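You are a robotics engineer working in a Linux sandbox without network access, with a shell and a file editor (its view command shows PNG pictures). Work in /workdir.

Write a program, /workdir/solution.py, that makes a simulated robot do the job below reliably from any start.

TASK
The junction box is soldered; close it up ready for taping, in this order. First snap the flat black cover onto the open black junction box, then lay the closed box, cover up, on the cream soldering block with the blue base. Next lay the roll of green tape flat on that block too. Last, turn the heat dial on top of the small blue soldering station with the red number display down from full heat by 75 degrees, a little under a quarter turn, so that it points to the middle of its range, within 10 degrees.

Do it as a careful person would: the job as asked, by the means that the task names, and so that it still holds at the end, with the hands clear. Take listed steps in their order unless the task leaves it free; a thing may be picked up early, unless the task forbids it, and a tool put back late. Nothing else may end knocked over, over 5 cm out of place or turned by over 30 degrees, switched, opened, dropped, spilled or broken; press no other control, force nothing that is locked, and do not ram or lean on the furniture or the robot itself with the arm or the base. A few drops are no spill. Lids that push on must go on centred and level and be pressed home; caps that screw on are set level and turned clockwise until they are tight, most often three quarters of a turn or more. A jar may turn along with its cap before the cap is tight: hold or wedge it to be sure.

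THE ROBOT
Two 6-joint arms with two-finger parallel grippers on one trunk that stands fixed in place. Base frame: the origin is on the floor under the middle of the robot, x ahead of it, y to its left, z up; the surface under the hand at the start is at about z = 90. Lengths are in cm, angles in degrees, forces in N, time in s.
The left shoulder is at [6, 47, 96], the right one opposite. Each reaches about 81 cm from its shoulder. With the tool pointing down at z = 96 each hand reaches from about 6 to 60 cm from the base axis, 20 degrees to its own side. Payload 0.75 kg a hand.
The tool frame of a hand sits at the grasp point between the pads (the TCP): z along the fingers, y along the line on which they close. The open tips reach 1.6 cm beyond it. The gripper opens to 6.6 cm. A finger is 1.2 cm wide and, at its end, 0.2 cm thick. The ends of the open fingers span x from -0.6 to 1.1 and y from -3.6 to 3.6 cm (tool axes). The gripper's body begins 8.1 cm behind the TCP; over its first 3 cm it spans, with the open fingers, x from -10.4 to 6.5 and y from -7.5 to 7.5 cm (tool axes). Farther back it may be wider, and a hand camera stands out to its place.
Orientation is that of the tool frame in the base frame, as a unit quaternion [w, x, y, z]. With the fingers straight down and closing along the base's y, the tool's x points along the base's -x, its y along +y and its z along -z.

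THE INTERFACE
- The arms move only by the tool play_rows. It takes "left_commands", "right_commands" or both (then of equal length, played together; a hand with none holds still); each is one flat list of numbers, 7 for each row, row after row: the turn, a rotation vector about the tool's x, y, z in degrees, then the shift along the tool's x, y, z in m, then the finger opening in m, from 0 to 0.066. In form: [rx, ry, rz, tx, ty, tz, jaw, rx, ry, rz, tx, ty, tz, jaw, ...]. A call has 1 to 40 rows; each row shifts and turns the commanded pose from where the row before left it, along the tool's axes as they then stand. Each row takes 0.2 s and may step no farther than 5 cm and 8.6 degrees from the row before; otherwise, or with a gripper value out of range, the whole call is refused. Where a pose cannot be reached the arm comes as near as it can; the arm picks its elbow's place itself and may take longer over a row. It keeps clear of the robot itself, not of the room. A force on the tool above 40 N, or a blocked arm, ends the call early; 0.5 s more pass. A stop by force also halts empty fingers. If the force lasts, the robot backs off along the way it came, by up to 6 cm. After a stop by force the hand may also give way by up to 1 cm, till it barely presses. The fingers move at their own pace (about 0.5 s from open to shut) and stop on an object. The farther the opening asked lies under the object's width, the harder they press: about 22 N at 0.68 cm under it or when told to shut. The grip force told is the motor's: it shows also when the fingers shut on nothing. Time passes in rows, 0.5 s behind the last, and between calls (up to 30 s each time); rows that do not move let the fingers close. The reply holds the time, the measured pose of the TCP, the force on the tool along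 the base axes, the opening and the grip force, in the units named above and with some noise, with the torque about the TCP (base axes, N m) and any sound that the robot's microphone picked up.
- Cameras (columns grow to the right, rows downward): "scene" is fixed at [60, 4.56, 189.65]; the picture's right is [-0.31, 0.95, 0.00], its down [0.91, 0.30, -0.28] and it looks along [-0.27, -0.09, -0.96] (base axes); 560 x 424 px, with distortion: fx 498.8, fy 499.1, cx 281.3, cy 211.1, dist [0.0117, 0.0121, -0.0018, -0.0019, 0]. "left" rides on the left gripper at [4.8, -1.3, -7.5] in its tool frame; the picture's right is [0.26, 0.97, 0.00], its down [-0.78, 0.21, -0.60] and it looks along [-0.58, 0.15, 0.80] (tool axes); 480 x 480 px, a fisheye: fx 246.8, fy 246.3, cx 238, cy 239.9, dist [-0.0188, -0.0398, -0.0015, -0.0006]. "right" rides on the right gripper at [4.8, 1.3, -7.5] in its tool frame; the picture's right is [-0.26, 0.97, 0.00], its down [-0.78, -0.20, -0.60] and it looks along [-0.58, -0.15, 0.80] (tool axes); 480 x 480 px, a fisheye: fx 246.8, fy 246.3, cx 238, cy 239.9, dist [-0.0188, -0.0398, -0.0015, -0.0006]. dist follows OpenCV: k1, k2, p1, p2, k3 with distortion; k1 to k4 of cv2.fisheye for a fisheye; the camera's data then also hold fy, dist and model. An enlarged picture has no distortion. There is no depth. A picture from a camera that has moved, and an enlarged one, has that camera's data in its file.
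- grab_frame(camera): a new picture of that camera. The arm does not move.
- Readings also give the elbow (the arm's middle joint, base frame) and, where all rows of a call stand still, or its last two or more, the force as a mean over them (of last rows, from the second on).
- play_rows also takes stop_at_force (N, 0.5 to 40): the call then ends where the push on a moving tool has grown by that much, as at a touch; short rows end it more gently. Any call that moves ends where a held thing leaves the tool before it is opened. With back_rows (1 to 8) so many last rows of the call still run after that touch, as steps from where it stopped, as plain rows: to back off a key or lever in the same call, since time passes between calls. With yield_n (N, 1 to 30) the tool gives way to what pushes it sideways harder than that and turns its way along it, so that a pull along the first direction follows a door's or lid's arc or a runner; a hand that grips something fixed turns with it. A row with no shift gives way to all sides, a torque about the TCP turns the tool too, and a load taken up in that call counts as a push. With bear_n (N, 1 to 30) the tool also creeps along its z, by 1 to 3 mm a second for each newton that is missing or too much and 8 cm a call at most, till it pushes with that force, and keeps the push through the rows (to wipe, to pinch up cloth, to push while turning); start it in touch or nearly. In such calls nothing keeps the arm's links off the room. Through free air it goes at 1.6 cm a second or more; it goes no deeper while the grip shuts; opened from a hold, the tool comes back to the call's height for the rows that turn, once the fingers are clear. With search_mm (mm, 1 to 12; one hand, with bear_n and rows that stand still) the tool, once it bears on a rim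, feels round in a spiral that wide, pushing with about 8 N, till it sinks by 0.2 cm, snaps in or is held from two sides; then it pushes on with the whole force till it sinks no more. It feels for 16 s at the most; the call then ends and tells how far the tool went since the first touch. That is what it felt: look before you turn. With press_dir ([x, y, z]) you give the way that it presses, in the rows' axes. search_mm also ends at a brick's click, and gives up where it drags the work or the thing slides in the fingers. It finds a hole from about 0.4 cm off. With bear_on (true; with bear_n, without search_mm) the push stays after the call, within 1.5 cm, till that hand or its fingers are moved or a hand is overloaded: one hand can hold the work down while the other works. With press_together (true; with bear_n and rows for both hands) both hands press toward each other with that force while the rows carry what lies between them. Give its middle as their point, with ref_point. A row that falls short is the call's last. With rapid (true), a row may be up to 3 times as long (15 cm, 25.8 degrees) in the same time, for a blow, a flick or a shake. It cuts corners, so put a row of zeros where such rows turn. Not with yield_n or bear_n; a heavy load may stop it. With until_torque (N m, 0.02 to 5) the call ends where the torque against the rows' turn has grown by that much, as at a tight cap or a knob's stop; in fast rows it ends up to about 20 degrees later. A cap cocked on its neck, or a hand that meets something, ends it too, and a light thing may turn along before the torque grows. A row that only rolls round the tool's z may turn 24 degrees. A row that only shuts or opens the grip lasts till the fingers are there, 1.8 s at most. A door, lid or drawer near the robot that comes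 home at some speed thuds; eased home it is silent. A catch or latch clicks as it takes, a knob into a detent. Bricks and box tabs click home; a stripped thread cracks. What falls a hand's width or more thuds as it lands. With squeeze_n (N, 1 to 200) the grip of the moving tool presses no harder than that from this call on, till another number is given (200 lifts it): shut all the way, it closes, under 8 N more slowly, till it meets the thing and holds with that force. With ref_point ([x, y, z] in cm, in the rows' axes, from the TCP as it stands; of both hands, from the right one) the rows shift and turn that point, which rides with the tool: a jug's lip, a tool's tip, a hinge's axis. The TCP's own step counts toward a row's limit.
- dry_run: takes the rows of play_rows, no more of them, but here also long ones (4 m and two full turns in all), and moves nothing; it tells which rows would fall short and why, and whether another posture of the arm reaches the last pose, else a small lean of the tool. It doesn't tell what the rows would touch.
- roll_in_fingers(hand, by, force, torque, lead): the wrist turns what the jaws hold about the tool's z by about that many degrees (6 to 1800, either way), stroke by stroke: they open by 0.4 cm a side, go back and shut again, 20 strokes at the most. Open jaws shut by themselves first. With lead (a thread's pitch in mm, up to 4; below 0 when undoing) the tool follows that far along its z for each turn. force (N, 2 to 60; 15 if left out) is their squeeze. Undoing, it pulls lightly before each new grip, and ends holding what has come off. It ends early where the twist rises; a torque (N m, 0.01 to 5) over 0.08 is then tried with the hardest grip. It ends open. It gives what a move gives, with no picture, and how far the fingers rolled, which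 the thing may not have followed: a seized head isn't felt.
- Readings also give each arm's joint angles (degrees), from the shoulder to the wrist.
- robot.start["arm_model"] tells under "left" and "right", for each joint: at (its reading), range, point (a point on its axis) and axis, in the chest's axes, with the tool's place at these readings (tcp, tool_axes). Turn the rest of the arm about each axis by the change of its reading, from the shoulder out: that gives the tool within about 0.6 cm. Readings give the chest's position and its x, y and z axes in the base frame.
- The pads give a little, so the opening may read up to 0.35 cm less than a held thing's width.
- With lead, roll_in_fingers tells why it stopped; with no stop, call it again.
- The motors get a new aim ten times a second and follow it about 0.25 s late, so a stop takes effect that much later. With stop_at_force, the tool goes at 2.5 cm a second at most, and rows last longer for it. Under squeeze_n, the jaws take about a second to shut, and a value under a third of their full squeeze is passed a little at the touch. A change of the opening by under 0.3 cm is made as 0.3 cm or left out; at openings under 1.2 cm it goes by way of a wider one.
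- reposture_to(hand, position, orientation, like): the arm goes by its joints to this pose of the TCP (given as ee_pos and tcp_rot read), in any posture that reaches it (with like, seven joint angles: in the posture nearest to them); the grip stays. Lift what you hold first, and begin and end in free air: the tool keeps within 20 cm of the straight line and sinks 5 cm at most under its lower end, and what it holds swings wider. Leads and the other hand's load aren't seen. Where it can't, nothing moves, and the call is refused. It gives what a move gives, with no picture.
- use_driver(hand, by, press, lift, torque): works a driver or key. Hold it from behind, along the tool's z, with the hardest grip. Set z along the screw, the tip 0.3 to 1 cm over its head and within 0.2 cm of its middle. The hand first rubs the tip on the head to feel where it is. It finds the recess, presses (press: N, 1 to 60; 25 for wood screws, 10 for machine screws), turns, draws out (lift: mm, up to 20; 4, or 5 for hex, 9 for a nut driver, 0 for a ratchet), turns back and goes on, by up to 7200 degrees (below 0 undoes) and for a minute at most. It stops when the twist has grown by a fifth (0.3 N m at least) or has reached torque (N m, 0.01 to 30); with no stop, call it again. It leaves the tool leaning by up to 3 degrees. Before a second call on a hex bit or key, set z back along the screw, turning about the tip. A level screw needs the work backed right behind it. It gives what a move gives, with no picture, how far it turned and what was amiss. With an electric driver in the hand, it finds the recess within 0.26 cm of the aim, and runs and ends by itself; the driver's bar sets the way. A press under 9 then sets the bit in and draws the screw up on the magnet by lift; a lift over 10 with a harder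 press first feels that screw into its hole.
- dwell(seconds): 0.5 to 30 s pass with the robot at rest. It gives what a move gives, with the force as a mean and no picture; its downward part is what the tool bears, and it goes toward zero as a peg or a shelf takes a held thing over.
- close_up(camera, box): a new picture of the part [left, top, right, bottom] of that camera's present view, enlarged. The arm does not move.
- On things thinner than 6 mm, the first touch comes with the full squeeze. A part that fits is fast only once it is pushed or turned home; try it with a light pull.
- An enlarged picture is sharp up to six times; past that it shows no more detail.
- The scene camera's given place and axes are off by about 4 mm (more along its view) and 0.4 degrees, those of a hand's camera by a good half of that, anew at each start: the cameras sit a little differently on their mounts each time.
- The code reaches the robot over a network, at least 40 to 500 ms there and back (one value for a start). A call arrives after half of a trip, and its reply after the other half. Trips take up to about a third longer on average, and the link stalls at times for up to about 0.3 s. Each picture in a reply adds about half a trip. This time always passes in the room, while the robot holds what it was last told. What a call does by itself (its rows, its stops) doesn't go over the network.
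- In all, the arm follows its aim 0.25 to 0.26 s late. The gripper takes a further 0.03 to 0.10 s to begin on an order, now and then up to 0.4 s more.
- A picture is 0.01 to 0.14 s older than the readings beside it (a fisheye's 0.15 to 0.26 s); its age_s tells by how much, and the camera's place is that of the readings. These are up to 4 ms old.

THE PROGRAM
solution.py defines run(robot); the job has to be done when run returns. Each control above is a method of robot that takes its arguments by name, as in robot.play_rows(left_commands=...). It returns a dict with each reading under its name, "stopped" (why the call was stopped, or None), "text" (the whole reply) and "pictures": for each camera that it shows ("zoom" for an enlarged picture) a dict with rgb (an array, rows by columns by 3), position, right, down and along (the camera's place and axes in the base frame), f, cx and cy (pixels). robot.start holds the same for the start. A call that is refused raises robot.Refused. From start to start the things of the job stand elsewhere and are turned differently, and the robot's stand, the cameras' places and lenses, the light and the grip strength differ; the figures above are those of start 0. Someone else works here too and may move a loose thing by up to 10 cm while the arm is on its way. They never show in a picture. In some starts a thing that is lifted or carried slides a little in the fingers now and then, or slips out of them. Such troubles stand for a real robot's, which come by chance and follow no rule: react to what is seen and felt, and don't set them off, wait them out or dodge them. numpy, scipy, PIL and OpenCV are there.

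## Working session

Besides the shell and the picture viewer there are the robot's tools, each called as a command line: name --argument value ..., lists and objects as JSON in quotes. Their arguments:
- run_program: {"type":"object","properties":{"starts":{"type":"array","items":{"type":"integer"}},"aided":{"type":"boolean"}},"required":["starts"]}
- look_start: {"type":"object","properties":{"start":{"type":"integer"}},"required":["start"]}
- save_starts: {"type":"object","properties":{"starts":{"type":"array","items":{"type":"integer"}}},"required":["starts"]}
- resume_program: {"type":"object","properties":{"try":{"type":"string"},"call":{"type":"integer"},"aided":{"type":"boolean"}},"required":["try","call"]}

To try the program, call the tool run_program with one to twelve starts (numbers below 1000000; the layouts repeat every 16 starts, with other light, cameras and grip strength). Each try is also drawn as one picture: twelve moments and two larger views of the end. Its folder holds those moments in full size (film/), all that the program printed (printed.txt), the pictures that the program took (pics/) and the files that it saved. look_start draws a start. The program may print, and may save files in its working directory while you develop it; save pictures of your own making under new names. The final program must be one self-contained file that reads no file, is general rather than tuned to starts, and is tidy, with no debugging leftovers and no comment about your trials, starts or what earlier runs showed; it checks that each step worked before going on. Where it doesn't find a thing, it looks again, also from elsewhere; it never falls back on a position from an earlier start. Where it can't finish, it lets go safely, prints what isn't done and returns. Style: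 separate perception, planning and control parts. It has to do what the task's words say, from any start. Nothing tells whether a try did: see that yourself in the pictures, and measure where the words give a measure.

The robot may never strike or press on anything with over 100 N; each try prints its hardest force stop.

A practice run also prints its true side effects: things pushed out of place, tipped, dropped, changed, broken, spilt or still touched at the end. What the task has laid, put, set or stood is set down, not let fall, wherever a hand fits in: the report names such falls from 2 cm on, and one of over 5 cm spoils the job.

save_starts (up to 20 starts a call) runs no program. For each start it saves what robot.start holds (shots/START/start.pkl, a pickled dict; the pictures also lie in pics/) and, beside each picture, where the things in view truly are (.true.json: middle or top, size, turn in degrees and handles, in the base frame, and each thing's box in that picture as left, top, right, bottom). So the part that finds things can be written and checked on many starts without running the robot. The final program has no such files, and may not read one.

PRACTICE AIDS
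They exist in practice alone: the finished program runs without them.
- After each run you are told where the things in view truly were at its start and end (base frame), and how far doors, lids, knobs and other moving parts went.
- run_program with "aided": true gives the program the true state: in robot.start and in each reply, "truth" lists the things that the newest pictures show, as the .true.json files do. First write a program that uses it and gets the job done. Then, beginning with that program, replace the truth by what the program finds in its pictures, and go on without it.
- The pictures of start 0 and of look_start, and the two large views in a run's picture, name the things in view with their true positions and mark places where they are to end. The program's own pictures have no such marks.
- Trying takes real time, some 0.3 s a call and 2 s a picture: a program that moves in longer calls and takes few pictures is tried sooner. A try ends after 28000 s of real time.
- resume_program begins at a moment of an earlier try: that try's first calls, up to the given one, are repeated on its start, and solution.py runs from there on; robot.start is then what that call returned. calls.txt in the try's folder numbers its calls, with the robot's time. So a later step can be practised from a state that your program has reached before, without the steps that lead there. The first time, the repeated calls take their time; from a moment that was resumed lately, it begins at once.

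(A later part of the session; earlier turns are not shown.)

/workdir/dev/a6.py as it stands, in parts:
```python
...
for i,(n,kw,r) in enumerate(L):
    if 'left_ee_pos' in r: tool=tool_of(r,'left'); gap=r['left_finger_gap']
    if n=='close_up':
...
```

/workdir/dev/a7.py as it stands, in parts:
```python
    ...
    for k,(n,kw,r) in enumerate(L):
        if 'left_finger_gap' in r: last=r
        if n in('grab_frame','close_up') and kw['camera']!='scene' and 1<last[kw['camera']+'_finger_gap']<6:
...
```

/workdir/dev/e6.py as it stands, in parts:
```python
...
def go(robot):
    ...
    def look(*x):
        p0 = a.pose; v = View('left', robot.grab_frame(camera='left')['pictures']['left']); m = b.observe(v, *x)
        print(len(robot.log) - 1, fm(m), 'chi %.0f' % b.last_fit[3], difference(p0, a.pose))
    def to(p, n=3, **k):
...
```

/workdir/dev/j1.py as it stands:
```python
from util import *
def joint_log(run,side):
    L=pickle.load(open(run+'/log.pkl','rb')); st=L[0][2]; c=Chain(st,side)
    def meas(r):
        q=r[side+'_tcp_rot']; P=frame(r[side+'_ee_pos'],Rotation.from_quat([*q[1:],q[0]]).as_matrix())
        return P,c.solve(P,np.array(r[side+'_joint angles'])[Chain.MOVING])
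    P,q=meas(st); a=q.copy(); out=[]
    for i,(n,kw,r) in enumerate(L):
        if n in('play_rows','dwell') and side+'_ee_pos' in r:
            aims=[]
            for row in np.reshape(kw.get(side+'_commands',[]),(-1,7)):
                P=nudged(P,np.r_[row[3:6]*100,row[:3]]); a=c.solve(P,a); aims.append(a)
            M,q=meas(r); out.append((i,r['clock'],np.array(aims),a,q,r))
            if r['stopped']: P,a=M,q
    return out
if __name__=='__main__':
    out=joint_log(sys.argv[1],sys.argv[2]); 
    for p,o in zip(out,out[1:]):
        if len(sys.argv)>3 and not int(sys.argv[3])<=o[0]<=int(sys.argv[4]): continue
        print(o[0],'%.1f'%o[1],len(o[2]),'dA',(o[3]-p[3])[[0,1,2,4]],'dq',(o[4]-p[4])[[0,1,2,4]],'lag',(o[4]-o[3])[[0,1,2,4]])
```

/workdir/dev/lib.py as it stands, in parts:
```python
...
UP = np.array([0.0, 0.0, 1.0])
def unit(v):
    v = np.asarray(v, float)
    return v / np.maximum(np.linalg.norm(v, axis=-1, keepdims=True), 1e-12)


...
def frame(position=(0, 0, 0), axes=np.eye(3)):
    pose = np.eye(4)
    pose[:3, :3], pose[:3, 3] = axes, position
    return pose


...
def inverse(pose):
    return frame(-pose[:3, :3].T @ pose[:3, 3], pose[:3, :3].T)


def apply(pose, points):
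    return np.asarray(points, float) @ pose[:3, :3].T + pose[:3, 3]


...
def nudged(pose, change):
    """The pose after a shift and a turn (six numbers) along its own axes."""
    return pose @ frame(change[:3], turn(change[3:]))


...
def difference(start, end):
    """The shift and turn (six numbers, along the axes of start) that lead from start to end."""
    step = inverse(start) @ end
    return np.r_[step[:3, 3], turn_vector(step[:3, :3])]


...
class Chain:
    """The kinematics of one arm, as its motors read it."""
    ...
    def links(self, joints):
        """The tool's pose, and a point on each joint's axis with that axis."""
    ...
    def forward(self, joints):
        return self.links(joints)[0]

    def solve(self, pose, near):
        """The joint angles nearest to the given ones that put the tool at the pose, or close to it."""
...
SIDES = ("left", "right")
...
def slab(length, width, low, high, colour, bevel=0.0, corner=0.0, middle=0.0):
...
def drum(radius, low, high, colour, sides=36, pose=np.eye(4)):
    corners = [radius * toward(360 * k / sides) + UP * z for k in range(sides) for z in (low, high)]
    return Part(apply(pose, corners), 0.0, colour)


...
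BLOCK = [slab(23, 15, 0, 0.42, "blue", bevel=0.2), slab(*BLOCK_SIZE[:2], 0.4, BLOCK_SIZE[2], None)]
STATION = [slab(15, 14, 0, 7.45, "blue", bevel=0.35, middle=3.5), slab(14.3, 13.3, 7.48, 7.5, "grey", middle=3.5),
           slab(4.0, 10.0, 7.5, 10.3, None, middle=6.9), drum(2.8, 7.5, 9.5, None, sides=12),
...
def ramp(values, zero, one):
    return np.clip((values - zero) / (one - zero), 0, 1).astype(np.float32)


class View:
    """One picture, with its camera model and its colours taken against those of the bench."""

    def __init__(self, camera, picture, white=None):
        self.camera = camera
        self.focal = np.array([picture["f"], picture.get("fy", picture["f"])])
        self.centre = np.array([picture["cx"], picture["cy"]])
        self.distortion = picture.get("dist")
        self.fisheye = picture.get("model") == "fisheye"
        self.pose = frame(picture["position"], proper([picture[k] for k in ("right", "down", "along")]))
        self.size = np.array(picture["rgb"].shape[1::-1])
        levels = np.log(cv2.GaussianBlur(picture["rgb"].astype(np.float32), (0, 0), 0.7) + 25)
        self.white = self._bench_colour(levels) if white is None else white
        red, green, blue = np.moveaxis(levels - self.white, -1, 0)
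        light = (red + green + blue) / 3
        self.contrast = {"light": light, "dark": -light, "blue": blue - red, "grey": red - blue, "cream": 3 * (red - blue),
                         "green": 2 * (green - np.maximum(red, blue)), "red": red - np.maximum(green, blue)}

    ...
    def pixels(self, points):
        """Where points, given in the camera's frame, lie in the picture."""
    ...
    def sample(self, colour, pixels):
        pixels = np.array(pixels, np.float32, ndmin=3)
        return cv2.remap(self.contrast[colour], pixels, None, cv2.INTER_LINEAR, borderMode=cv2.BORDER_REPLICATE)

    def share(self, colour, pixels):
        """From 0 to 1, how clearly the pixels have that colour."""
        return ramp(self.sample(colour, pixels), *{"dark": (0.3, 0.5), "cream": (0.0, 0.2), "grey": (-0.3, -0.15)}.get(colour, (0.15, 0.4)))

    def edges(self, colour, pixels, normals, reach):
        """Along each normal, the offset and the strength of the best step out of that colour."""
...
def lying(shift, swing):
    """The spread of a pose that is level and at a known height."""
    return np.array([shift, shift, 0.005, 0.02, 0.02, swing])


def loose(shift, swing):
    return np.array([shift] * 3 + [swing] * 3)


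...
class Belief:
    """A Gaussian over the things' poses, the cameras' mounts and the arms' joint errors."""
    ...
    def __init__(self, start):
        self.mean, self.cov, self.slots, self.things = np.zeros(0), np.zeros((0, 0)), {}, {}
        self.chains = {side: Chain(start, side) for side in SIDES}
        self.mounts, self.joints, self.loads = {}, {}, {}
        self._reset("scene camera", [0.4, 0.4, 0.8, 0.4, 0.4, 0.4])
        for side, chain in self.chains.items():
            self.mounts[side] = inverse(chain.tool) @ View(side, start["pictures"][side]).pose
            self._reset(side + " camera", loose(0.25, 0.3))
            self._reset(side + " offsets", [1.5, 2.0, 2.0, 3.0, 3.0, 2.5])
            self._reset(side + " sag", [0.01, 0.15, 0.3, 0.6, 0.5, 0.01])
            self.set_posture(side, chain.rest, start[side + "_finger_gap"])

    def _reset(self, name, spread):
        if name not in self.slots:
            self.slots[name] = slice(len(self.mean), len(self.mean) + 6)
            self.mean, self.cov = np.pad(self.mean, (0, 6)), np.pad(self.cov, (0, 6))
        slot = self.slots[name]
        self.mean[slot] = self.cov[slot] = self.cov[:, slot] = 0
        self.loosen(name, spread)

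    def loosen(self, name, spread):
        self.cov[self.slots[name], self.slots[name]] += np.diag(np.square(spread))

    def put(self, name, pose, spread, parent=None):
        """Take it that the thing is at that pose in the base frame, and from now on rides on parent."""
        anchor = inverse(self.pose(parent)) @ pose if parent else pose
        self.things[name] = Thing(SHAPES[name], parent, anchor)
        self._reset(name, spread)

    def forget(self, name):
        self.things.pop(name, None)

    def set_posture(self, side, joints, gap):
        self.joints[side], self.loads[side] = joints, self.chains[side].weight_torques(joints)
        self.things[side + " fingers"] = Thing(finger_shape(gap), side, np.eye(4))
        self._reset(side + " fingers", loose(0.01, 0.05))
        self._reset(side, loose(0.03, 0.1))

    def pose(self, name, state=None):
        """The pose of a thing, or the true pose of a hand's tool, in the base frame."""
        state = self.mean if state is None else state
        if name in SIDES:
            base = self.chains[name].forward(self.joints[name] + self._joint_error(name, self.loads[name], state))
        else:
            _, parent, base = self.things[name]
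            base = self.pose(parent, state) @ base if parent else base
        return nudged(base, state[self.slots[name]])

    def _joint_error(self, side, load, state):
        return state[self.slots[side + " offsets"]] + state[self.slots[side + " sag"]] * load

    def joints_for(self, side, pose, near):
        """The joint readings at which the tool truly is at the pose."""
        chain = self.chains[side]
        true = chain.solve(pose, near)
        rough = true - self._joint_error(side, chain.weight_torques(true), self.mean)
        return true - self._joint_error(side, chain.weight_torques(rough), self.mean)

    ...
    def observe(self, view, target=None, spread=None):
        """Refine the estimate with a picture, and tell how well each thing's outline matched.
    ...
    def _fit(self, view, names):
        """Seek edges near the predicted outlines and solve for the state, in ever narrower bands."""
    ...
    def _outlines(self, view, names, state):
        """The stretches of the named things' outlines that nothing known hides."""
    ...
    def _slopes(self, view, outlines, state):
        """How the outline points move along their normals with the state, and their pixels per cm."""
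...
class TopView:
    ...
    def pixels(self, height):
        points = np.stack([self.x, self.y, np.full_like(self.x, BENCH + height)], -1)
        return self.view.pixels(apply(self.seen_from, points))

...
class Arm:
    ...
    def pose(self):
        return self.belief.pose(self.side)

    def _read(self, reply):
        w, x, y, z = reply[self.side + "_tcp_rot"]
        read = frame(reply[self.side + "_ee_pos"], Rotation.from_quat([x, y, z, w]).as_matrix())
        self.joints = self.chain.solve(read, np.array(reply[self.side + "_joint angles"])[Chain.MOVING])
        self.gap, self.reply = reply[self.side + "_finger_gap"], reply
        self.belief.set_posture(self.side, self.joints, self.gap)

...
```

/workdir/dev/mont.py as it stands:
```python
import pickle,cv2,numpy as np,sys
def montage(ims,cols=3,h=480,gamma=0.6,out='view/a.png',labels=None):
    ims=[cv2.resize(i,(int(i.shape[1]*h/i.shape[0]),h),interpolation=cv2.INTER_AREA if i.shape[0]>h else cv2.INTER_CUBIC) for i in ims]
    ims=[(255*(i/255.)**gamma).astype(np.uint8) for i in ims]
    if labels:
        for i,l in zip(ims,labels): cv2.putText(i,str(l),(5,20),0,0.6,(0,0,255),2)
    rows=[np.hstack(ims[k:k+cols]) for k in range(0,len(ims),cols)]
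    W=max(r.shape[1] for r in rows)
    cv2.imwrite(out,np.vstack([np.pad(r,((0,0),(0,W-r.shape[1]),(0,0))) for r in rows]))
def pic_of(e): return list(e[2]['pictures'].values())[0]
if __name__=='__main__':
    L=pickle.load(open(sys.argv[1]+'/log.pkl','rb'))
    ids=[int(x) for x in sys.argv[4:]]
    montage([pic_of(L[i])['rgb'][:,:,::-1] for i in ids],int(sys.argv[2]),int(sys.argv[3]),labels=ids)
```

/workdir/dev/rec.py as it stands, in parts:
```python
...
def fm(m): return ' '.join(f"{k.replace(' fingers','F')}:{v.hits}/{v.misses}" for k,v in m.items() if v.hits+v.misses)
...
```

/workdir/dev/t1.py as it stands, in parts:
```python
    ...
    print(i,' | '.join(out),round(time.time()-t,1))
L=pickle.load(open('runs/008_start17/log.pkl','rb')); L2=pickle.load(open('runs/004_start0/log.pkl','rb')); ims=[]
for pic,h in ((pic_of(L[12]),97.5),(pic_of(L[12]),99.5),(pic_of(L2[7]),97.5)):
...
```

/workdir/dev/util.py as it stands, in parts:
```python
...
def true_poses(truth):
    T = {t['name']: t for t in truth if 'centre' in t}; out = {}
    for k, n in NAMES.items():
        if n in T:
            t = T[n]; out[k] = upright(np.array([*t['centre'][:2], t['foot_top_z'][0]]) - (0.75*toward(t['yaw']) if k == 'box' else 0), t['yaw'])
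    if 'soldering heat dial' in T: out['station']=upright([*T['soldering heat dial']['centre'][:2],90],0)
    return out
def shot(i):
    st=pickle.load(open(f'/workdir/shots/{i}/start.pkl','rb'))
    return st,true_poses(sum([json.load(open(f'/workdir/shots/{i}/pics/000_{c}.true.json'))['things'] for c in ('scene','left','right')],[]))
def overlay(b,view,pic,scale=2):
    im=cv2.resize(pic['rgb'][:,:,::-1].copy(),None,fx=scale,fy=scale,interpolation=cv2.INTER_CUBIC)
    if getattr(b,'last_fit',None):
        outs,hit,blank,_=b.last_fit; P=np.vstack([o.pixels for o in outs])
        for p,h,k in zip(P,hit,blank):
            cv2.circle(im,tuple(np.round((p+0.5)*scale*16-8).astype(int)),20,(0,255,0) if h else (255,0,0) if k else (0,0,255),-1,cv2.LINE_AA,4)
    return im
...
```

```bash
cd /workdir && cat > dev/t4.py <<'EOF'
from util import *
rows=[]
for i in range(80):
    st,tp=shot(i); pic=st['pictures']['scene']; v=View('scene',pic)
    def px(p): return v.pixels(apply(inverse(v.pose),p))
    g=np.array([(x,y,0.7) for x in np.linspace(-2,2,9) for y in np.linspace(-0.9,0.9,5)])
    d=np.percentile(v.sample('dark',px(apply(tp['cover'],g))),60) if 'cover' in tp else 9
    dial=px(tp['station'][:3,3]+UP*9) if 'station' in tp else np.array([-99,-99]); m=min(*dial,*(v.size-dial))
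    rows.append((d,m,i,pic['rgb'][:,:,::-1]))
rows.sort(key=lambda r:r[0]); print([(r[2],round(float(r[0]),2)) for r in rows[:20]])
ims=[r[3] for r in rows[:8]]; lab=[r[2] for r in rows[:8]]
rows.sort(key=lambda r:r[1]); print([(r[2],round(float(r[1]))) for r in rows[:20]])
montage(ims+[r[3] for r in rows[:4]],4,360,gamma=1,labels=lab+[r[2] for r in rows[:4]])
EOF
python3 dev/t4.py
```

```text
[(5, 0.44), (63, 0.46), (22, 0.46), (65, 0.47), (77, 0.48), (47, 0.49), (24, 0.5), (16, 0.5), (53, 0.51), (61, 0.51), (50, 0.52), (14, 0.52), (23, 0.52), (19, 0.53), (37, 0.54), (73, 0.54), (35, 0.54), (28, 0.54), (67, 0.54), (18, 0.55)]
[(22, 48), (44, 48), (36, 48), (70, 51), (43, 51), (34, 51), (69, 53), (39, 53), (68, 56), (6, 58), (60, 58), (0, 58), (20, 59), (3, 59), (32, 60), (13, 61), (57, 61), (52, 62), (62, 65), (42, 67)]
```

View /workdir/view/a.png

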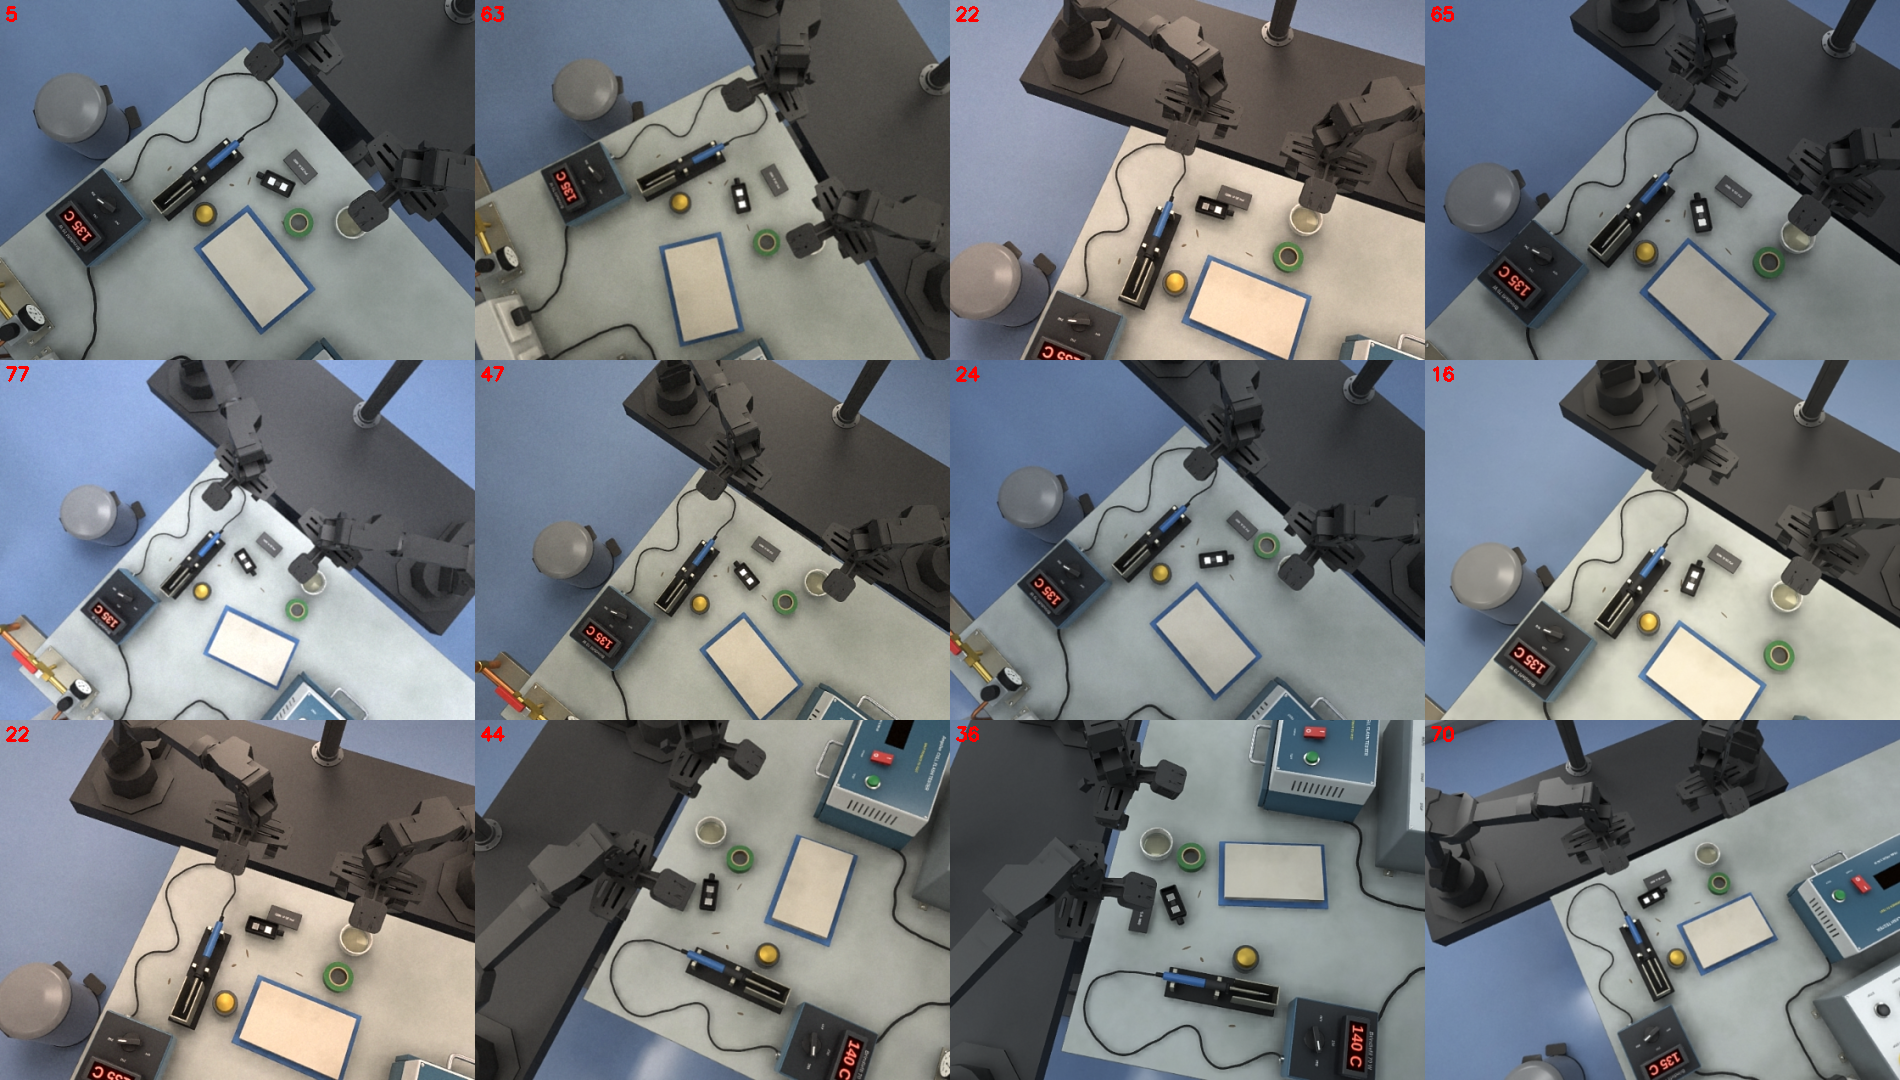

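```bash
cd /workdir && cat > dev/t5.py <<'EOF'
from j1 import *
# hidden joint errors per picture, with things at true poses and a loose per-picture hand pose
run=sys.argv[1]; L=pickle.load(open(run+'/log.pkl','rb')); st=L[0][2]; tp=true_poses(st['truth']); J={o[0]:o for o in joint_log(run,'left')}
b=Belief(st); c=b.chains['left']; names=sys.argv[2].split(',')
for n in ('box','cover','tape','block'): b.put(n,tp[n],lying(0.04,0.4))
b.forget('right fingers'); Q=[]; rows=[]
for rep in range(2):
  Q=[]
  for i,e in enumerate(L[:int(sys.argv[3])]):
    if i in J: o=J[i]; Q.append(o[4])
    if 'left' in e[2].get('pictures',{}) and i>0:
        b.set_posture('left',o[4],o[5]['left_finger_gap']); b.loosen('left',loose(0.25,0.3)); v=View('left',pic_of(e)); m=b.observe(v)
        if rep: 
            T=b.pose('left'); tool,p,ax=c.links(o[4]); res=T[:3,:3]@b.mean[b.slots['left']][:3]; rad=unit((T[:3,3]-c.shoulder)*(1,1,0))
            print(i,'err',c.solve(T,o[4])-o[4],'res rad/tan/z',np.array([res@rad,res@np.cross(UP,rad),res[2]]),'dq',(Q[-1]-Q[max(len(Q)-2,0)]),'lag0 %.2f'%(o[4]-o[3])[0])
EOF
python3 dev/t5.py runs/004_start0 box 42; python3 dev/t5.py runs/004_start16 box 42
```

```text
10 err [ 0.98 -0.54  0.25 -0.94 -1.22 -0.04] res rad/tan/z [-0.03 -0.12  0.17] dq [ 22.75  32.56 -16.22   0.1  -16.64 -21.9 ] lag0 0.10
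12 err [ 0.93 -0.22  0.19 -1.02 -1.42 -0.26] res rad/tan/z [ 0.08 -0.06  0.07] dq [ 12.44  26.16 -19.51  -0.07  -6.86 -32.59] lag0 -0.22
14 err [ 0.95 -0.05 -0.07 -0.99 -1.13 -0.42] res rad/tan/z [ 0.1  -0.08  0.06] dq [ 0.22  0.92  7.35 -0.17 -8.93  0.07] lag0 -0.01
16 err [ 0.89 -0.4   0.42 -0.96 -1.51 -0.35] res rad/tan/z [ 0.04 -0.03  0.05] dq [ -5.6  -11.11  24.86  18.39 -30.49 -14.72] lag0 0.19
18 err [ 0.93 -0.46  0.49 -0.98 -1.63 -0.23] res rad/tan/z [ 0.03 -0.06  0.06] dq [  2.95  -1.82  -0.69 -16.39  -3.04  40.92] lag0 -0.14
20 err [ 1.17 -0.49  0.87 -1.87 -2.05  0.41] res rad/tan/z [-0.01 -0.06 -0.02] dq [ -2.02  10.21 -17.48  -3.89   5.15   9.25] lag0 0.03
22 err [ 0.8   0.12 -0.15 -1.06 -1.   -0.37] res rad/tan/z [ 0.06  0.08 -0.05] dq [ -9.71   8.08 -11.9   30.36  17.56 -76.08] lag0 0.07
24 err [ 1.17 -0.35  0.73 -1.85 -1.81  0.42] res rad/tan/z [ 0.   -0.09 -0.06] dq [ 12.98 -10.43  17.52 -45.44 -20.73 106.58] lag0 -0.20
26 err [ 1.1  -0.17  0.47 -1.39 -1.52  0.1 ] res rad/tan/z [ 0.02 -0.13 -0.07] dq [  6.59  10.1  -16.97 -17.58  23.98  45.74] lag0 -0.17
28 err [ 0.95 -0.46  0.46 -1.02 -1.45 -0.35] res rad/tan/z [-0.03 -0.06  0.04] dq [-11.72 -19.3   27.09  25.93 -17.02 -54.79] lag0 0.14
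30 err [ 0.73 -0.98  1.49 -1.16 -2.22 -0.37] res rad/tan/z [-0.19  0.15 -0.05] dq [-19.08   3.34  -8.23   9.02  21.53 -22.65] lag0 -0.12
32 err [ 0.62 -1.05  1.38 -0.79 -2.21 -1.13] res rad/tan/z [-0.23  0.15 -0.03] dq [  0.59 -12.48  23.46  -1.7  -34.06   1.49] lag0 -0.29
34 err [ 0.92 -0.5   1.22 -1.29 -2.62 -0.44] res rad/tan/z [ 0.01  0.02 -0.17] dq [  1.68  15.64 -24.51   1.14   2.32  -3.6 ] lag0 -0.31
36 err [ 0.74 -0.43  0.76 -0.76 -1.93 -0.94] res rad/tan/z [-0.03  0.12 -0.07] dq [ -1.17  -0.62  10.1    1.83 -22.49  -2.53] lag0 -0.03
38 err [ 0.68 -0.57  0.6  -1.09 -1.49 -0.49] res rad/tan/z [-0.05  0.17  0.07] dq [  1.86  -7.53  -2.89  24.81  38.79 -60.08] lag0 -0.17
40 err [ 0.96 -0.64  0.56 -4.29 -1.87  2.86] res rad/tan/z [-0.    0.04  0.  ] dq [ 12.4   -8.71  32.74  56.05 -54.88 -27.52] lag0 -0.10
10 err [ 1.54 -0.44 -0.63 -1.26 -0.11  0.61] res rad/tan/z [-0.04 -0.35  0.48] dq [ 22.83  31.4  -14.35   0.05 -17.46 -21.64] lag0 -0.43
12 err [ 0.92 -0.7   0.72 -0.85 -1.72 -0.26] res rad/tan/z [ 0.06 -0.08  0.04] dq [ 13.02  27.58 -21.39  -0.34  -6.45 -31.8 ] lag0 -0.17
14 err [ 0.93 -0.38  0.26 -0.85 -1.29 -0.19] res rad/tan/z [ 0.1  -0.09  0.  ] dq [ 0.09 -0.08  8.47  0.08 -9.01 -0.38] lag0 -0.08
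16 err [ 0.96 -0.51  0.32 -1.19 -1.14 -0.08] res rad/tan/z [ 0.04 -0.03  0.03] dq [ -5.51 -10.76  24.48  18.25 -30.33 -14.7 ] lag0 0.21
18 err [ 0.98 -0.57  0.42 -0.93 -1.32 -0.16] res rad/tan/z [ 0.05 -0.08  0.04] dq [  2.86  -1.93  -0.47 -16.1   -3.43  40.82] lag0 -0.21
20 err [ 1.14 -0.78  1.15 -1.6  -2.2   0.33] res rad/tan/z [-0.   -0.07 -0.07] dq [ -1.73   9.9  -16.61  -4.26   4.92  10.04] lag0 0.24
22 err [ 0.75 -0.17  0.02 -1.17 -1.   -0.33] res rad/tan/z [ 0.07  0.18 -0.07] dq [ -9.92   8.49 -12.64  30.59  17.99 -76.69] lag0 0.08
24 err [ 1.15 -0.69  0.91 -1.54 -1.92  0.14] res rad/tan/z [ 0.01 -0.11 -0.02] dq [ 13.04 -10.25  16.3  -45.63 -19.85 106.86] lag0 -0.13
26 err [ 1.17 -0.31  0.47 -1.33 -1.48  0.32] res rad/tan/z [ 0.08 -0.16 -0.11] dq [  6.65   9.96 -15.83 -17.52  23.    45.73] lag0 -0.04
28 err [ 1.07 -0.65  0.59 -1.17 -1.4   0.07] res rad/tan/z [-0.02 -0.08  0.01] dq [-11.68 -19.14  26.49  25.67 -16.57 -54.79] lag0 0.31
30 err [ 0.72 -1.25  1.66 -1.2  -2.23 -0.19] res rad/tan/z [-0.2   0.21 -0.04] dq [-18.67   3.05  -6.87   9.44  20.43 -22.36] lag0 0.46
32 err [ 0.73 -1.24  1.38 -1.2  -1.91 -0.35] res rad/tan/z [-0.25  0.2  -0.  ] dq [  0.28 -12.62  23.15  -2.54 -33.79   1.49] lag0 -0.02
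34 err [ 0.87 -0.49  0.96 -1.21 -2.25 -0.34] res rad/tan/z [ 0.08  0.09 -0.22] dq [  1.74  15.53 -24.92   1.39   3.04  -3.82] lag0 0.03
36 err [ 0.65 -0.59  0.84 -0.66 -1.87 -0.96] res rad/tan/z [-0.01  0.23 -0.12] dq [ -1.25  -0.65  10.02   1.71 -22.66  -2.55] lag0 0.22
38 err [ 0.44 -1.04  1.07 -0.86 -1.58 -0.81] res rad/tan/z [-0.14  0.31  0.1 ] dq [  1.66  -7.25  -3.16  25.29  39.06 -60.02] lag0 -0.11
40 err [ 0.74 -1.04  0.92 -4.07 -1.5   2.53] res rad/tan/z [-0.14  0.14  0.01] dq [ 12.32  -9.    33.54  55.29 -55.4  -26.73] lag0 -0.11
```

```bash
cd /workdir && python3 - <<'EOF'
s=open('src/p4_belief.py').read()
s=s.replace('''            self._reset(side + " offsets"''','''            self._reset(side + " flange", loose(0.15, 0.2))
            self._reset(side + " offsets"''')
s=s.replace('''            base = self.chains[name].forward(self.joints[name] + self._joint_error(name, self.loads[name], state))
''','''            joints = self.joints[name] + self._joint_error(name, self.loads[name], state)
            base = nudged(self.chains[name].forward(joints), state[self.slots[name + " flange"]])
''')
s=s.replace('''        true = chain.solve(pose, near)''','''        true = chain.solve(pose @ inverse(nudged(np.eye(4), self.mean[self.slots[side + " flange"]])), near)''')
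open('src/p4_belief.py','w').write(s)
EOF
cat src/p*.py > dev/lib.py; cat >> dev/t5.py <<'EOF'
for k in b.slots:
    if not k.startswith(('right','scene')): print(k,b.mean[b.slots[k]])
EOF
sed -i "s/,'dq',(Q\[-1\]-Q\[max(len(Q)-2,0)\])/,'dq0 %.1f'%(Q[-1]-Q[max(len(Q)-2,0)])[0]/" dev/t5.py; python3 dev/t5.py runs/004_start0 box 42;  python3 dev/t5.py runs/011_start9 box 24; python3 dev/t5.py runs/011_start13 box 28
```

```text
10 err [ 0.95 -0.53  0.23 -0.89 -1.23 -0.09] res rad/tan/z [-0.05 -0.12  0.13] dq0 22.8 lag0 0.10
12 err [ 0.89 -0.23  0.2  -0.93 -1.43 -0.35] res rad/tan/z [ 0.07 -0.08  0.05] dq0 12.4 lag0 -0.22
14 err [ 0.91 -0.06 -0.07 -0.9  -1.13 -0.53] res rad/tan/z [ 0.09 -0.1   0.04] dq0 0.2 lag0 -0.01
16 err [ 0.84 -0.39  0.42 -0.83 -1.47 -0.54] res rad/tan/z [ 0.05 -0.07  0.06] dq0 -5.6 lag0 0.19
18 err [ 0.89 -0.49  0.54 -0.86 -1.7  -0.39] res rad/tan/z [ 0.04 -0.06  0.06] dq0 2.9 lag0 -0.14
20 err [ 1.14 -0.53  0.94 -1.8  -2.13  0.31] res rad/tan/z [ 0.01 -0.05 -0.01] dq0 -2.0 lag0 0.03
22 err [ 0.77  0.19 -0.25 -0.98 -0.88 -0.46] res rad/tan/z [ 0.07  0.01 -0.03] dq0 -9.7 lag0 0.07
24 err [ 1.15 -0.42  0.87 -1.86 -1.99  0.4 ] res rad/tan/z [ 0.01 -0.05 -0.05] dq0 13.0 lag0 -0.20
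26 err [ 1.11 -0.24  0.63 -1.47 -1.65  0.13] res rad/tan/z [ 0.01 -0.03 -0.05] dq0 6.6 lag0 -0.17
28 err [ 0.93 -0.52  0.55 -0.98 -1.57 -0.43] res rad/tan/z [-0.03 -0.03  0.04] dq0 -11.7 lag0 0.14
30 err [ 0.7  -1.03  1.56 -1.09 -2.31 -0.47] res rad/tan/z [-0.2   0.15 -0.07] dq0 -19.1 lag0 -0.12
32 err [ 0.58 -1.09  1.45 -0.66 -2.33 -1.32] res rad/tan/z [-0.21  0.15 -0.02] dq0 0.6 lag0 -0.29
34 err [ 0.86 -0.58  1.38 -1.09 -2.83 -0.69] res rad/tan/z [ 0.03  0.02 -0.16] dq0 1.7 lag0 -0.31
36 err [ 0.68 -0.47  0.89 -0.33 -2.14 -1.44] res rad/tan/z [ 0.    0.12 -0.03] dq0 -1.2 lag0 -0.03
38 err [ 0.59 -0.52  0.56 -0.9  -1.39 -0.72] res rad/tan/z [-0.05  0.1   0.08] dq0 1.9 lag0 -0.17
40 err [ 0.87 -0.64  0.6  -3.5  -1.7   1.95] res rad/tan/z [0.03 0.05 0.05] dq0 12.4 lag0 -0.10
left camera [-0.05  0.3  -0.05 -0.36  0.1  -0.15]
left flange [ 0.04 -0.   -0.12  0.12 -0.15  0.  ]
left offsets [ 0.9  -0.74  0.82 -1.17 -1.64 -0.38]
left sag [ 0.    0.06 -0.07 -0.16 -0.38 -0.  ]
left fingers [ 0. -0.  0.  0.  0. -0.]
left [-0.05  0.05 -0.02 -0.24  0.28 -0.  ]
box [ 0.04  0.06  0.01 -0.   -0.   -0.24]
cover [ 0.04 -0.04 -0.01 -0.   -0.   -0.09]
tape [-0.   -0.12 -0.    0.01 -0.    0.12]
block [ 0.    0.06 -0.   -0.    0.03 -0.38]
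4 err [ 0.01 -0.38 -0.05 -0.13  0.58  0.57] res rad/tan/z [ 0.04 -0.04 -0.11] dq0 -37.6 lag0 -1.46
9 err [-0.22  0.34 -0.82  0.39  1.01  0.06] res rad/tan/z [0.1  0.1  0.03] dq0 31.2 lag0 -0.22
12 err [-0.18  0.31 -0.77  0.51  1.23 -0.28] res rad/tan/z [0.02 0.03 0.02] dq0 -0.2 lag0 0.10
20 err [-0.09  0.3  -0.8   0.27  1.36 -0.14] res rad/tan/z [-0.01 -0.    0.02] dq0 -0.1 lag0 -0.07
23 err [ 0.36  0.02 -0.25 -0.62  0.78  0.57] res rad/tan/z [-0.12 -0.12 -0.06] dq0 0.1 lag0 -0.17
left camera [ 0.21 -0.12 -0.21 -0.14 -0.07 -0.  ]
left flange [ 0.    0.05  0.03  0.19 -0.12 -0.  ]
left offsets [ 0.15 -0.24 -0.07 -0.28  0.98  0.47]
left sag [ 0.    0.05 -0.12 -0.14  0.    0.  ]
left fingers [ 0. -0.  0.  0. -0. -0.]
left [ 0.07 -0.17  0.04 -0.34  0.33  0.3 ]
box [0.01 0.01 0.   0.   0.   0.07]
cover [ 0.03 -0.03 -0.   -0.   -0.01 -0.14]
tape [-0.02  0.02  0.   -0.    0.   -0.09]
block [-0.02  0.01 -0.   -0.    0.   -0.15]
4 err [-1.12 -0.76 -0.46  1.7   1.25 -4.32] res rad/tan/z [0.01 0.07 0.01] dq0 -27.6 lag0 -1.38
9 err [-0.88  0.11 -0.55  2.07  1.2  -4.07] res rad/tan/z [0.05 0.02 0.  ] dq0 29.3 lag0 -0.25
12 err [-0.95  0.04 -0.45  2.26  1.4  -4.31] res rad/tan/z [-0.04 -0.    0.02] dq0 1.9 lag0 -0.21
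21 err [-0.86 -0.1  -0.13  2.17  1.07 -4.22] res rad/tan/z [-0.08 -0.02 -0.01] dq0 0.0 lag0 -0.12
27 err [-1.23  0.31 -0.71  2.67  1.88 -5.4 ] res rad/tan/z [-0.03  0.11 -0.05] dq0 0.1 lag0 -0.02
left camera [-0.22 -0.26  0.42 -0.34 -0.09 -0.15]
left flange [ 0.03  0.07 -0.03  0.12 -0.19  0.02]
left offsets [-0.73 -0.68 -0.36  1.75  1.43 -3.89]
left sag [ 0.    0.11 -0.06 -0.19  0.06 -0.  ]
left fingers [ 0. -0.  0.  0.  0. -0.]
left [0.09 0.08 0.01 0.45 0.01 0.42]
box [-0.02 -0.04  0.   -0.   -0.   -0.4 ]
cover [ 0.01 -0.03 -0.   -0.   -0.   -0.13]
tape [0. 0. 0. 0. 0. 0.]
block [-0.03  0.01 -0.   -0.    0.    0.19]
```

```bash
cd /workdir && cat > dev/fitdims.py <<'EOF'
# refine shape dimensions by minimising edge residuals over logged hand + zoom pictures
from j1 import *
import lib
def replay(run,ids,side,names,verbose=False):
    L=pickle.load(open(run+'/log.pkl','rb')); st=L[0][2]; tp=true_poses(st['truth'])
    b=Belief(st)
    for n in names: b.put(n,tp[n],lying(0.04,0.4))
    ims=[]
    for i,e in enumerate(L):
        r=e[2]
        if 'left_ee_pos' in r:
            for s in SIDES:
                q=r[s+'_tcp_rot']; P=frame(r[s+'_ee_pos'],Rotation.from_quat([*q[1:],q[0]]).as_matrix())
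                b.set_posture(s,b.chains[s].solve(P,np.array(r[s+'_joint angles'])[Chain.MOVING]),r[s+'_finger_gap'])
        if i==0:
            pic=dict(st['pictures'][side]); pic['rgb']=np.max([pic_of(L[k])['rgb'] for k in (46,48,56,58)],0); b.mean,b.cov,m=b._fit(View(side,pic),[side+' fingers'])
        if i in ids:
            k=list(r['pictures'])[0]; v=View('scene' if k=='zoom' else k,pic_of(e),white if k=='zoom' else None)
            if k=='scene': white=v.white
            b.loosen(side+' flange',loose(0.05,0.1)); p0=b.pose(side); m=b.observe(v); print(i,fm(m),'chi %.0f'%b.last_fit[3],difference(p0,b.pose(side))); ims.append(overlay(b,v,pic_of(e)))
    return ims
ims=replay('runs/004_start0',[3,7,46,48,50,52,54,56,58,60,62,64],'right',['box','cover','tape','block','station'])
montage([ims[1]]+[i[:620,100:860] for i in ims[-5:]],3,520)
EOF
python3 dev/fitdims.py
```

```text
3 rightF:4/0 box:19/0 tape:20/0 block:71/0 station:46/8 chi 16 [ 0.48  0.47 -0.12 -1.43  0.39 -1.2 ]
7 station:141/236 chi 3 [0. 0. 0. 0. 0. 0.]
46 rightF:30/0 box:27/1 cover:9/0 tape:10/0 block:31/0 chi 20 [-0.67  0.72 -0.48 -2.22 -2.84  3.04]
48 leftF:10/2 rightF:46/0 box:49/0 cover:42/0 tape:21/2 block:26/0 chi 53 [ 0.66 -0.14 -0.28  0.9  -0.78 -0.19]
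50 leftF:6/4 rightF:45/0 box:60/0 cover:72/0 tape:15/0 block:23/0 chi 8 [ 0.04 -0.03 -0.03  0.22 -0.32 -0.1 ]
52 rightF:37/0 box:61/0 cover:51/0 block:10/0 station:0/10 chi 19 [ 0.11 -0.37 -0.05 -0.05  0.08 -0.  ]
54 leftF:3/0 rightF:10/0 box:59/0 cover:21/0 tape:25/2 block:36/0 chi 15 [-0.03 -0.11  0.02 -0.25 -0.22 -0.03]
56 rightF:44/0 box:32/0 tape:20/1 block:40/0 station:9/36 chi 16 [ 0.04 -0.23 -0.02  0.27  0.01 -0.09]
58 rightF:47/0 block:11/2 station:57/61 chi 24 [ 0.03 -0.17  0.09  0.57 -0.04 -0.17]
60 rightF:48/0 station:73/45 chi 0 [ 0.   -0.    0.   -0.02  0.02  0.  ]
62 rightF:46/0 station:81/37 chi 12 [ 0.06 -0.26 -0.18  0.19 -0.07 -0.05]
64 rightF:48/0 station:103/13 chi 4 [ 0.03  0.11 -0.13  0.02 -0.06 -0.04]
```

View /workdir/view/a.png

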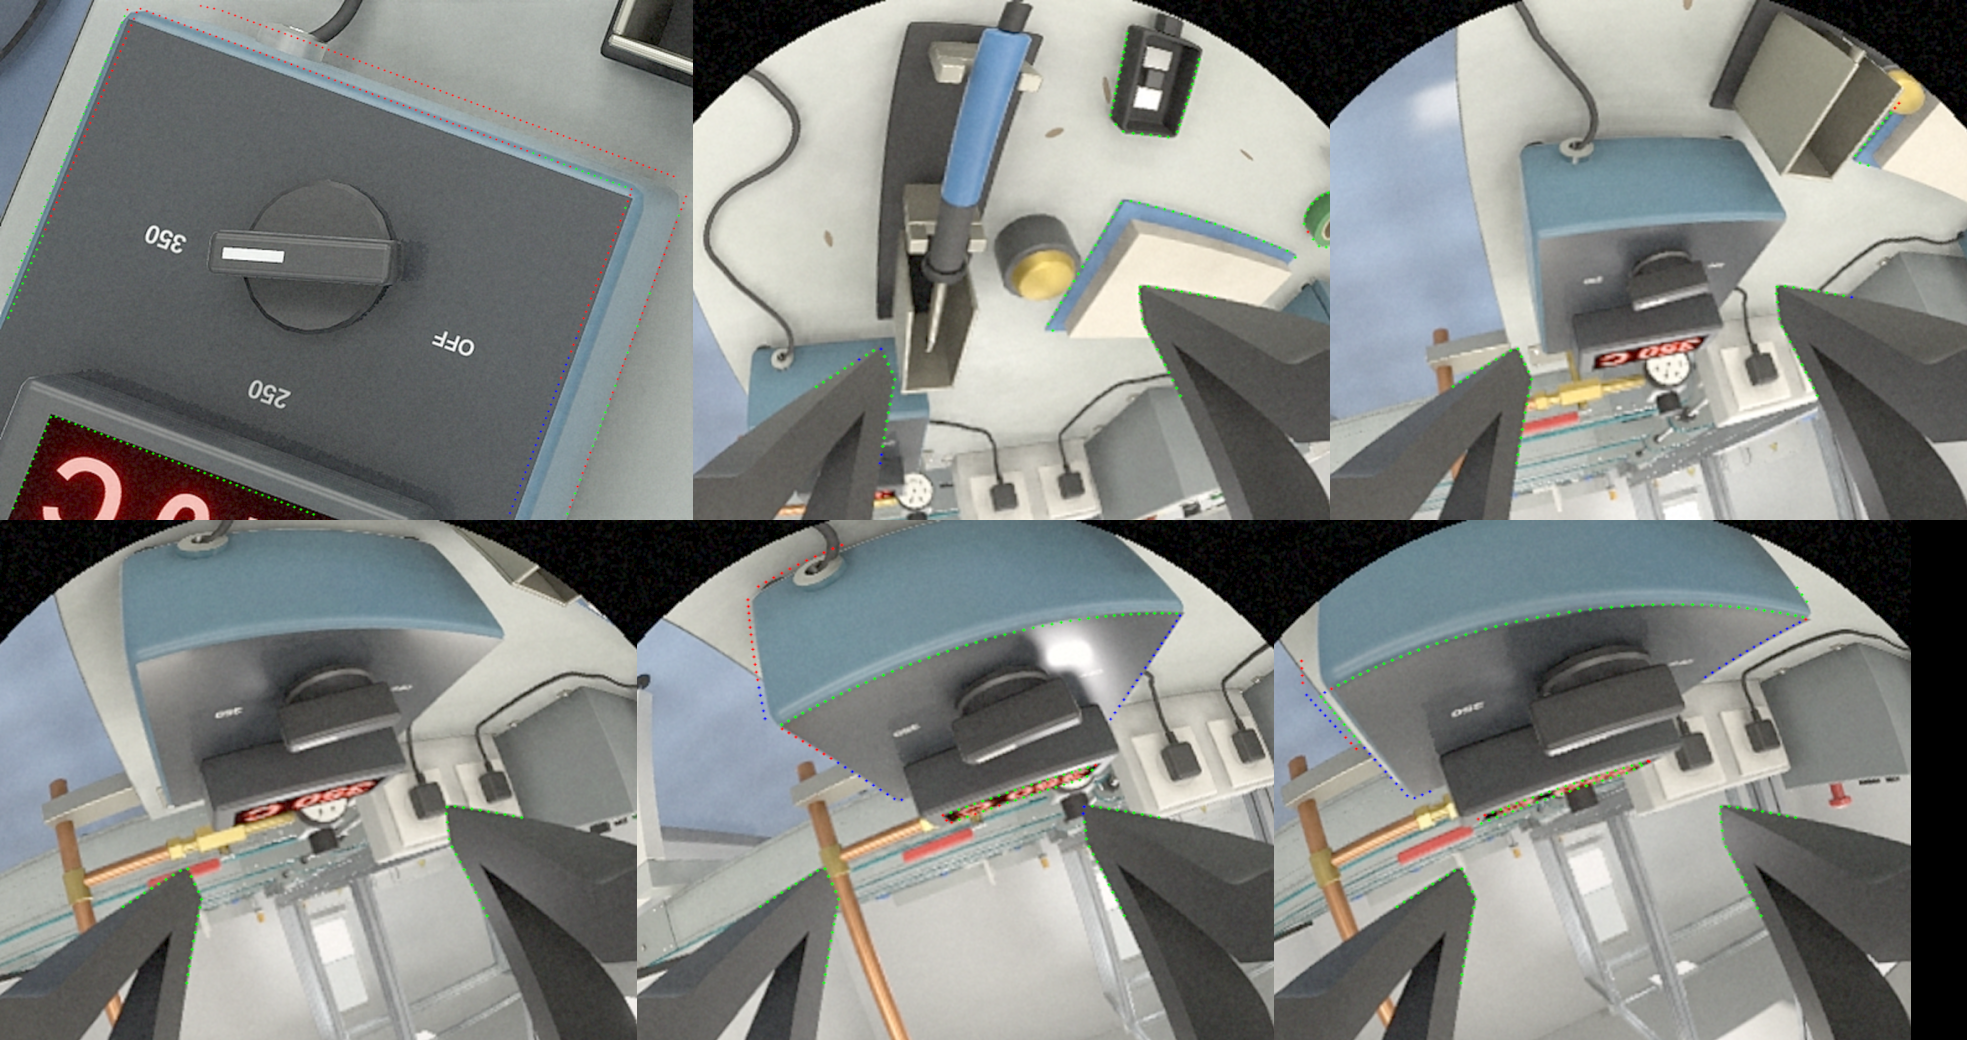

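```bash
cd /workdir && python3 - <<'EOF'
import sys; sys.path.insert(0,'/workdir/dev')
from util import *
L=pickle.load(open('runs/009_start0/log.pkl','rb'))
for i,e in enumerate(L):
    r=e[2]
    if 'left_ee_pos' in r: q=r['left_tcp_rot']; P=frame(r['left_ee_pos'],Rotation.from_quat([*q[1:],q[0]]).as_matrix())
    if 'left' in r.get('pictures',{}):
        v=View('left',r['pictures']['left']); M=inverse(P)@v.pose
        if i==0: M0=M; print({k:v for k,v in r['pictures']['left'].items() if k!='rgb'})
        print(i,M[:3,3],difference(M0,M)[3:])
EOF
```

```text
{'position': array([ 26.85,  14.66, 117.2 ]), 'right': array([-0.25,  0.97,  0.01]), 'down': array([0.78, 0.2 , 0.59]), 'along': array([ 0.57,  0.16, -0.81]), 'f': 246.8, 'cx': 238.0, 'cy': 239.9, 'fy': 246.3, 'dist': array([-0.02, -0.04, -0.  , -0.  ]), 'model': 'fisheye', 'age_s': 0.211}
0 [ 4.84 -1.3  -7.55] [0. 0. 0.]
4 [ 4.81 -1.31 -7.54] [-0.03  0.11  0.08]
9 [ 4.71 -1.3  -7.52] [0.1  0.1  0.03]
12 [ 4.74 -1.31 -7.49] [ 0.09  0.06 -0.05]
20 [ 4.73 -1.31 -7.49] [ 0.11 -0.02 -0.07]
26 [ 4.73 -1.32 -7.52] [0.04 0.07 0.02]
28 [ 4.73 -1.3  -7.52] [ 0.05  0.06 -0.02]
30 [ 4.8  -1.32 -7.58] [ 0.03  0.11 -0.03]
35 [ 4.84 -1.32 -7.53] [-0.09 -0.07  0.29]
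44 [ 4.82 -1.32 -7.55] [0.02 0.13 0.03]
49 [ 4.82 -1.28 -7.55] [-0.06  0.02  0.05]
52 [ 4.8  -1.3  -7.56] [0.02 0.13 0.02]
54 [ 4.82 -1.3  -7.55] [-0.08  0.07  0.03]
56 [ 4.8  -1.31 -7.55] [-0.05  0.02 -0.01]
```

```bash
cd /workdir && python3 - <<'EOF'
s=open('src/p3_view.py').read()
s=s.replace('''        self.contrast = {"light": light, "dark": -light, "blue": blue - red, "grey": red - blue, "cream": 3 * (red - blue),
                         "green": 2 * (green - np.maximum(red, blue)), "red": red - np.maximum(green, blue)}''','''        self.contrast = {"light": light, "dark": -light, "black": -light, "slate": red - blue - light / 2,
                         "blue": blue - red, "cream": 3 * (red - blue), "red": red - np.maximum(green, blue),
                         "green": 2 * (green - np.maximum(red, blue))}''')
s=s.replace('''*{"dark": (0.3, 0.5), "cream": (0.0, 0.2), "grey": (-0.3, -0.15)}.get(colour, (0.15, 0.4)))''','''*self.LEVELS.get(colour, (0.15, 0.4)))''')
s=s.replace('''    def __init__(self, camera, picture, white=None):''','''    LEVELS = {"dark": (0.22, 0.4), "black": (0.4, 0.9), "cream": (0.0, 0.2), "slate": (-0.2, -0.1)}

    def __init__(self, camera, picture, white=None):''')
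open('src/p3_view.py','w').write(s)
EOF
sed -i 's/"grey", middle/"slate", middle/' src/p2_shapes.py; cat src/p*.py > dev/lib.py
cat > dev/fit2.py <<'EOF'
from j1 import *
import lib
from scipy.optimize import least_squares
def build(p):
    foot,bev,L,W,pl,pw,top,dl,dw,dm=p
    return [slab(L,W,foot,top,"blue",bevel=bev,middle=3.5),slab(pl,pw,7.48,7.5,"slate",middle=3.5),slab(4.0,10.0,7.5,10.3,None,middle=6.9),drum(2.8,7.5,9.5,None,sides=12),slab(dl,dw,10.3,10.31,"red",middle=dm)]
p=np.array([0.4,0.55,15,14,14.3,13.3,7.45,2.9,7.9,6.9]); p0=p.copy(); sp=np.array([.3,.3,.02,.02,.2,.2,.03,.1,.1,.1])
data=[]
for run,ids in (('runs/004_start0',(7,58,60,62,64)),('runs/004_start16',(7,58,60,62,64)),('runs/008_start17',(12,))):
    L=pickle.load(open(run+'/log.pkl','rb')); st=L[0][2]; tp=true_poses(st['truth'])
    for i in ids:
        b=Belief(st); b.forget('left fingers'); k=list(L[i][2]['pictures'])[0]; v=View('scene' if k=='zoom' else k,pic_of(L[i]),View('scene',st['pictures']['scene']).white if k=='zoom' else None)
        if k=='right':
            r=L[i-1][2]; s=k; q=r[s+'_tcp_rot']; P=frame(r[s+'_ee_pos'],Rotation.from_quat([*q[1:],q[0]]).as_matrix())
            b.set_posture(s,b.chains[s].solve(P,np.array(r[s+'_joint angles'])[Chain.MOVING]),r[s+'_finger_gap'])
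        else: b.forget('right fingers')
        data.append([b,v,pic_of(L[i]),tp['station']])
def shape(p,v): return build(p)[1:] if v.camera=='scene' else build(p)[:4]
for it in range(3):
    H=np.diag(1/sp**2); g=(p0-p)/sp**2; ims=[]
    for d in data:
        b,v,pic,T=d[:4]
        if it==0: b.put('station',T,lying(0.05,0.1))
        b.things['station']=b.things['station']._replace(shape=shape(p,v))
        mean,cov,m=b._fit(v,['station']); ims.append(overlay(b,v,pic)[:840])
        outs=b._outlines(v,['station'],mean); S,sc=b._slopes(v,outs,mean); px=np.vstack([o.pixels for o in outs]); N=np.vstack([o.normals for o in outs]); col=np.array([o.colour for o in outs for _ in o.points])
        off,stg=np.hstack([v.edges(o.colour,o.pixels,o.normals,np.full(len(o.pixels),4.)) for o in outs]); D=[]
        for j in range(len(p)):
            b.things['station']=b.things['station']._replace(shape=shape(p+0.02*np.eye(len(p))[j],v)); o2=b._outlines(v,['station'],mean); p2=np.vstack([o.pixels for o in o2]); c2=np.array([o.colour for o in o2 for _ in o.points])
            nn=np.argmin(np.linalg.norm(px[:,None]-p2,axis=2)+99*(col[:,None]!=c2),1); D.append(np.clip(((p2[nn]-px)*N).sum(1)/0.02,-1.2*sc,1.2*sc))
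        D=np.array(D).T; w=ramp(stg,0.05,0.2)/(1+(off/1.5)**2)**2/0.5**2/5+1e-6
        C=np.diag(1/w)+S@b.cov@S.T; y=off+S@(mean-b.mean); H+=D.T@np.linalg.solve(C,D); g+=D.T@np.linalg.solve(C,y)
        if it==2: print(fm(m),end=' ')
    p=p+np.linalg.solve(H,g); print(p)
montage([ims[k] for k in (0,1,2,3,6,10)],3,520)
EOF
python3 dev/fit2.py
```

```text
[ 0.32  0.56 15.01 13.98 14.28 13.3   7.46  2.88  7.86  6.9 ]
[ 0.31  0.56 15.01 13.97 14.28 13.29  7.46  2.86  7.86  6.9 ]
station:169/0 station:99/12 station:118/8 station:96/10 station:86/0 station:180/0 station:94/13 station:132/6 station:99/7 station:77/1 station:182/25 [ 0.31  0.56 15.   13.97 14.28 13.29  7.45  2.86  7.85  6.9 ]
```

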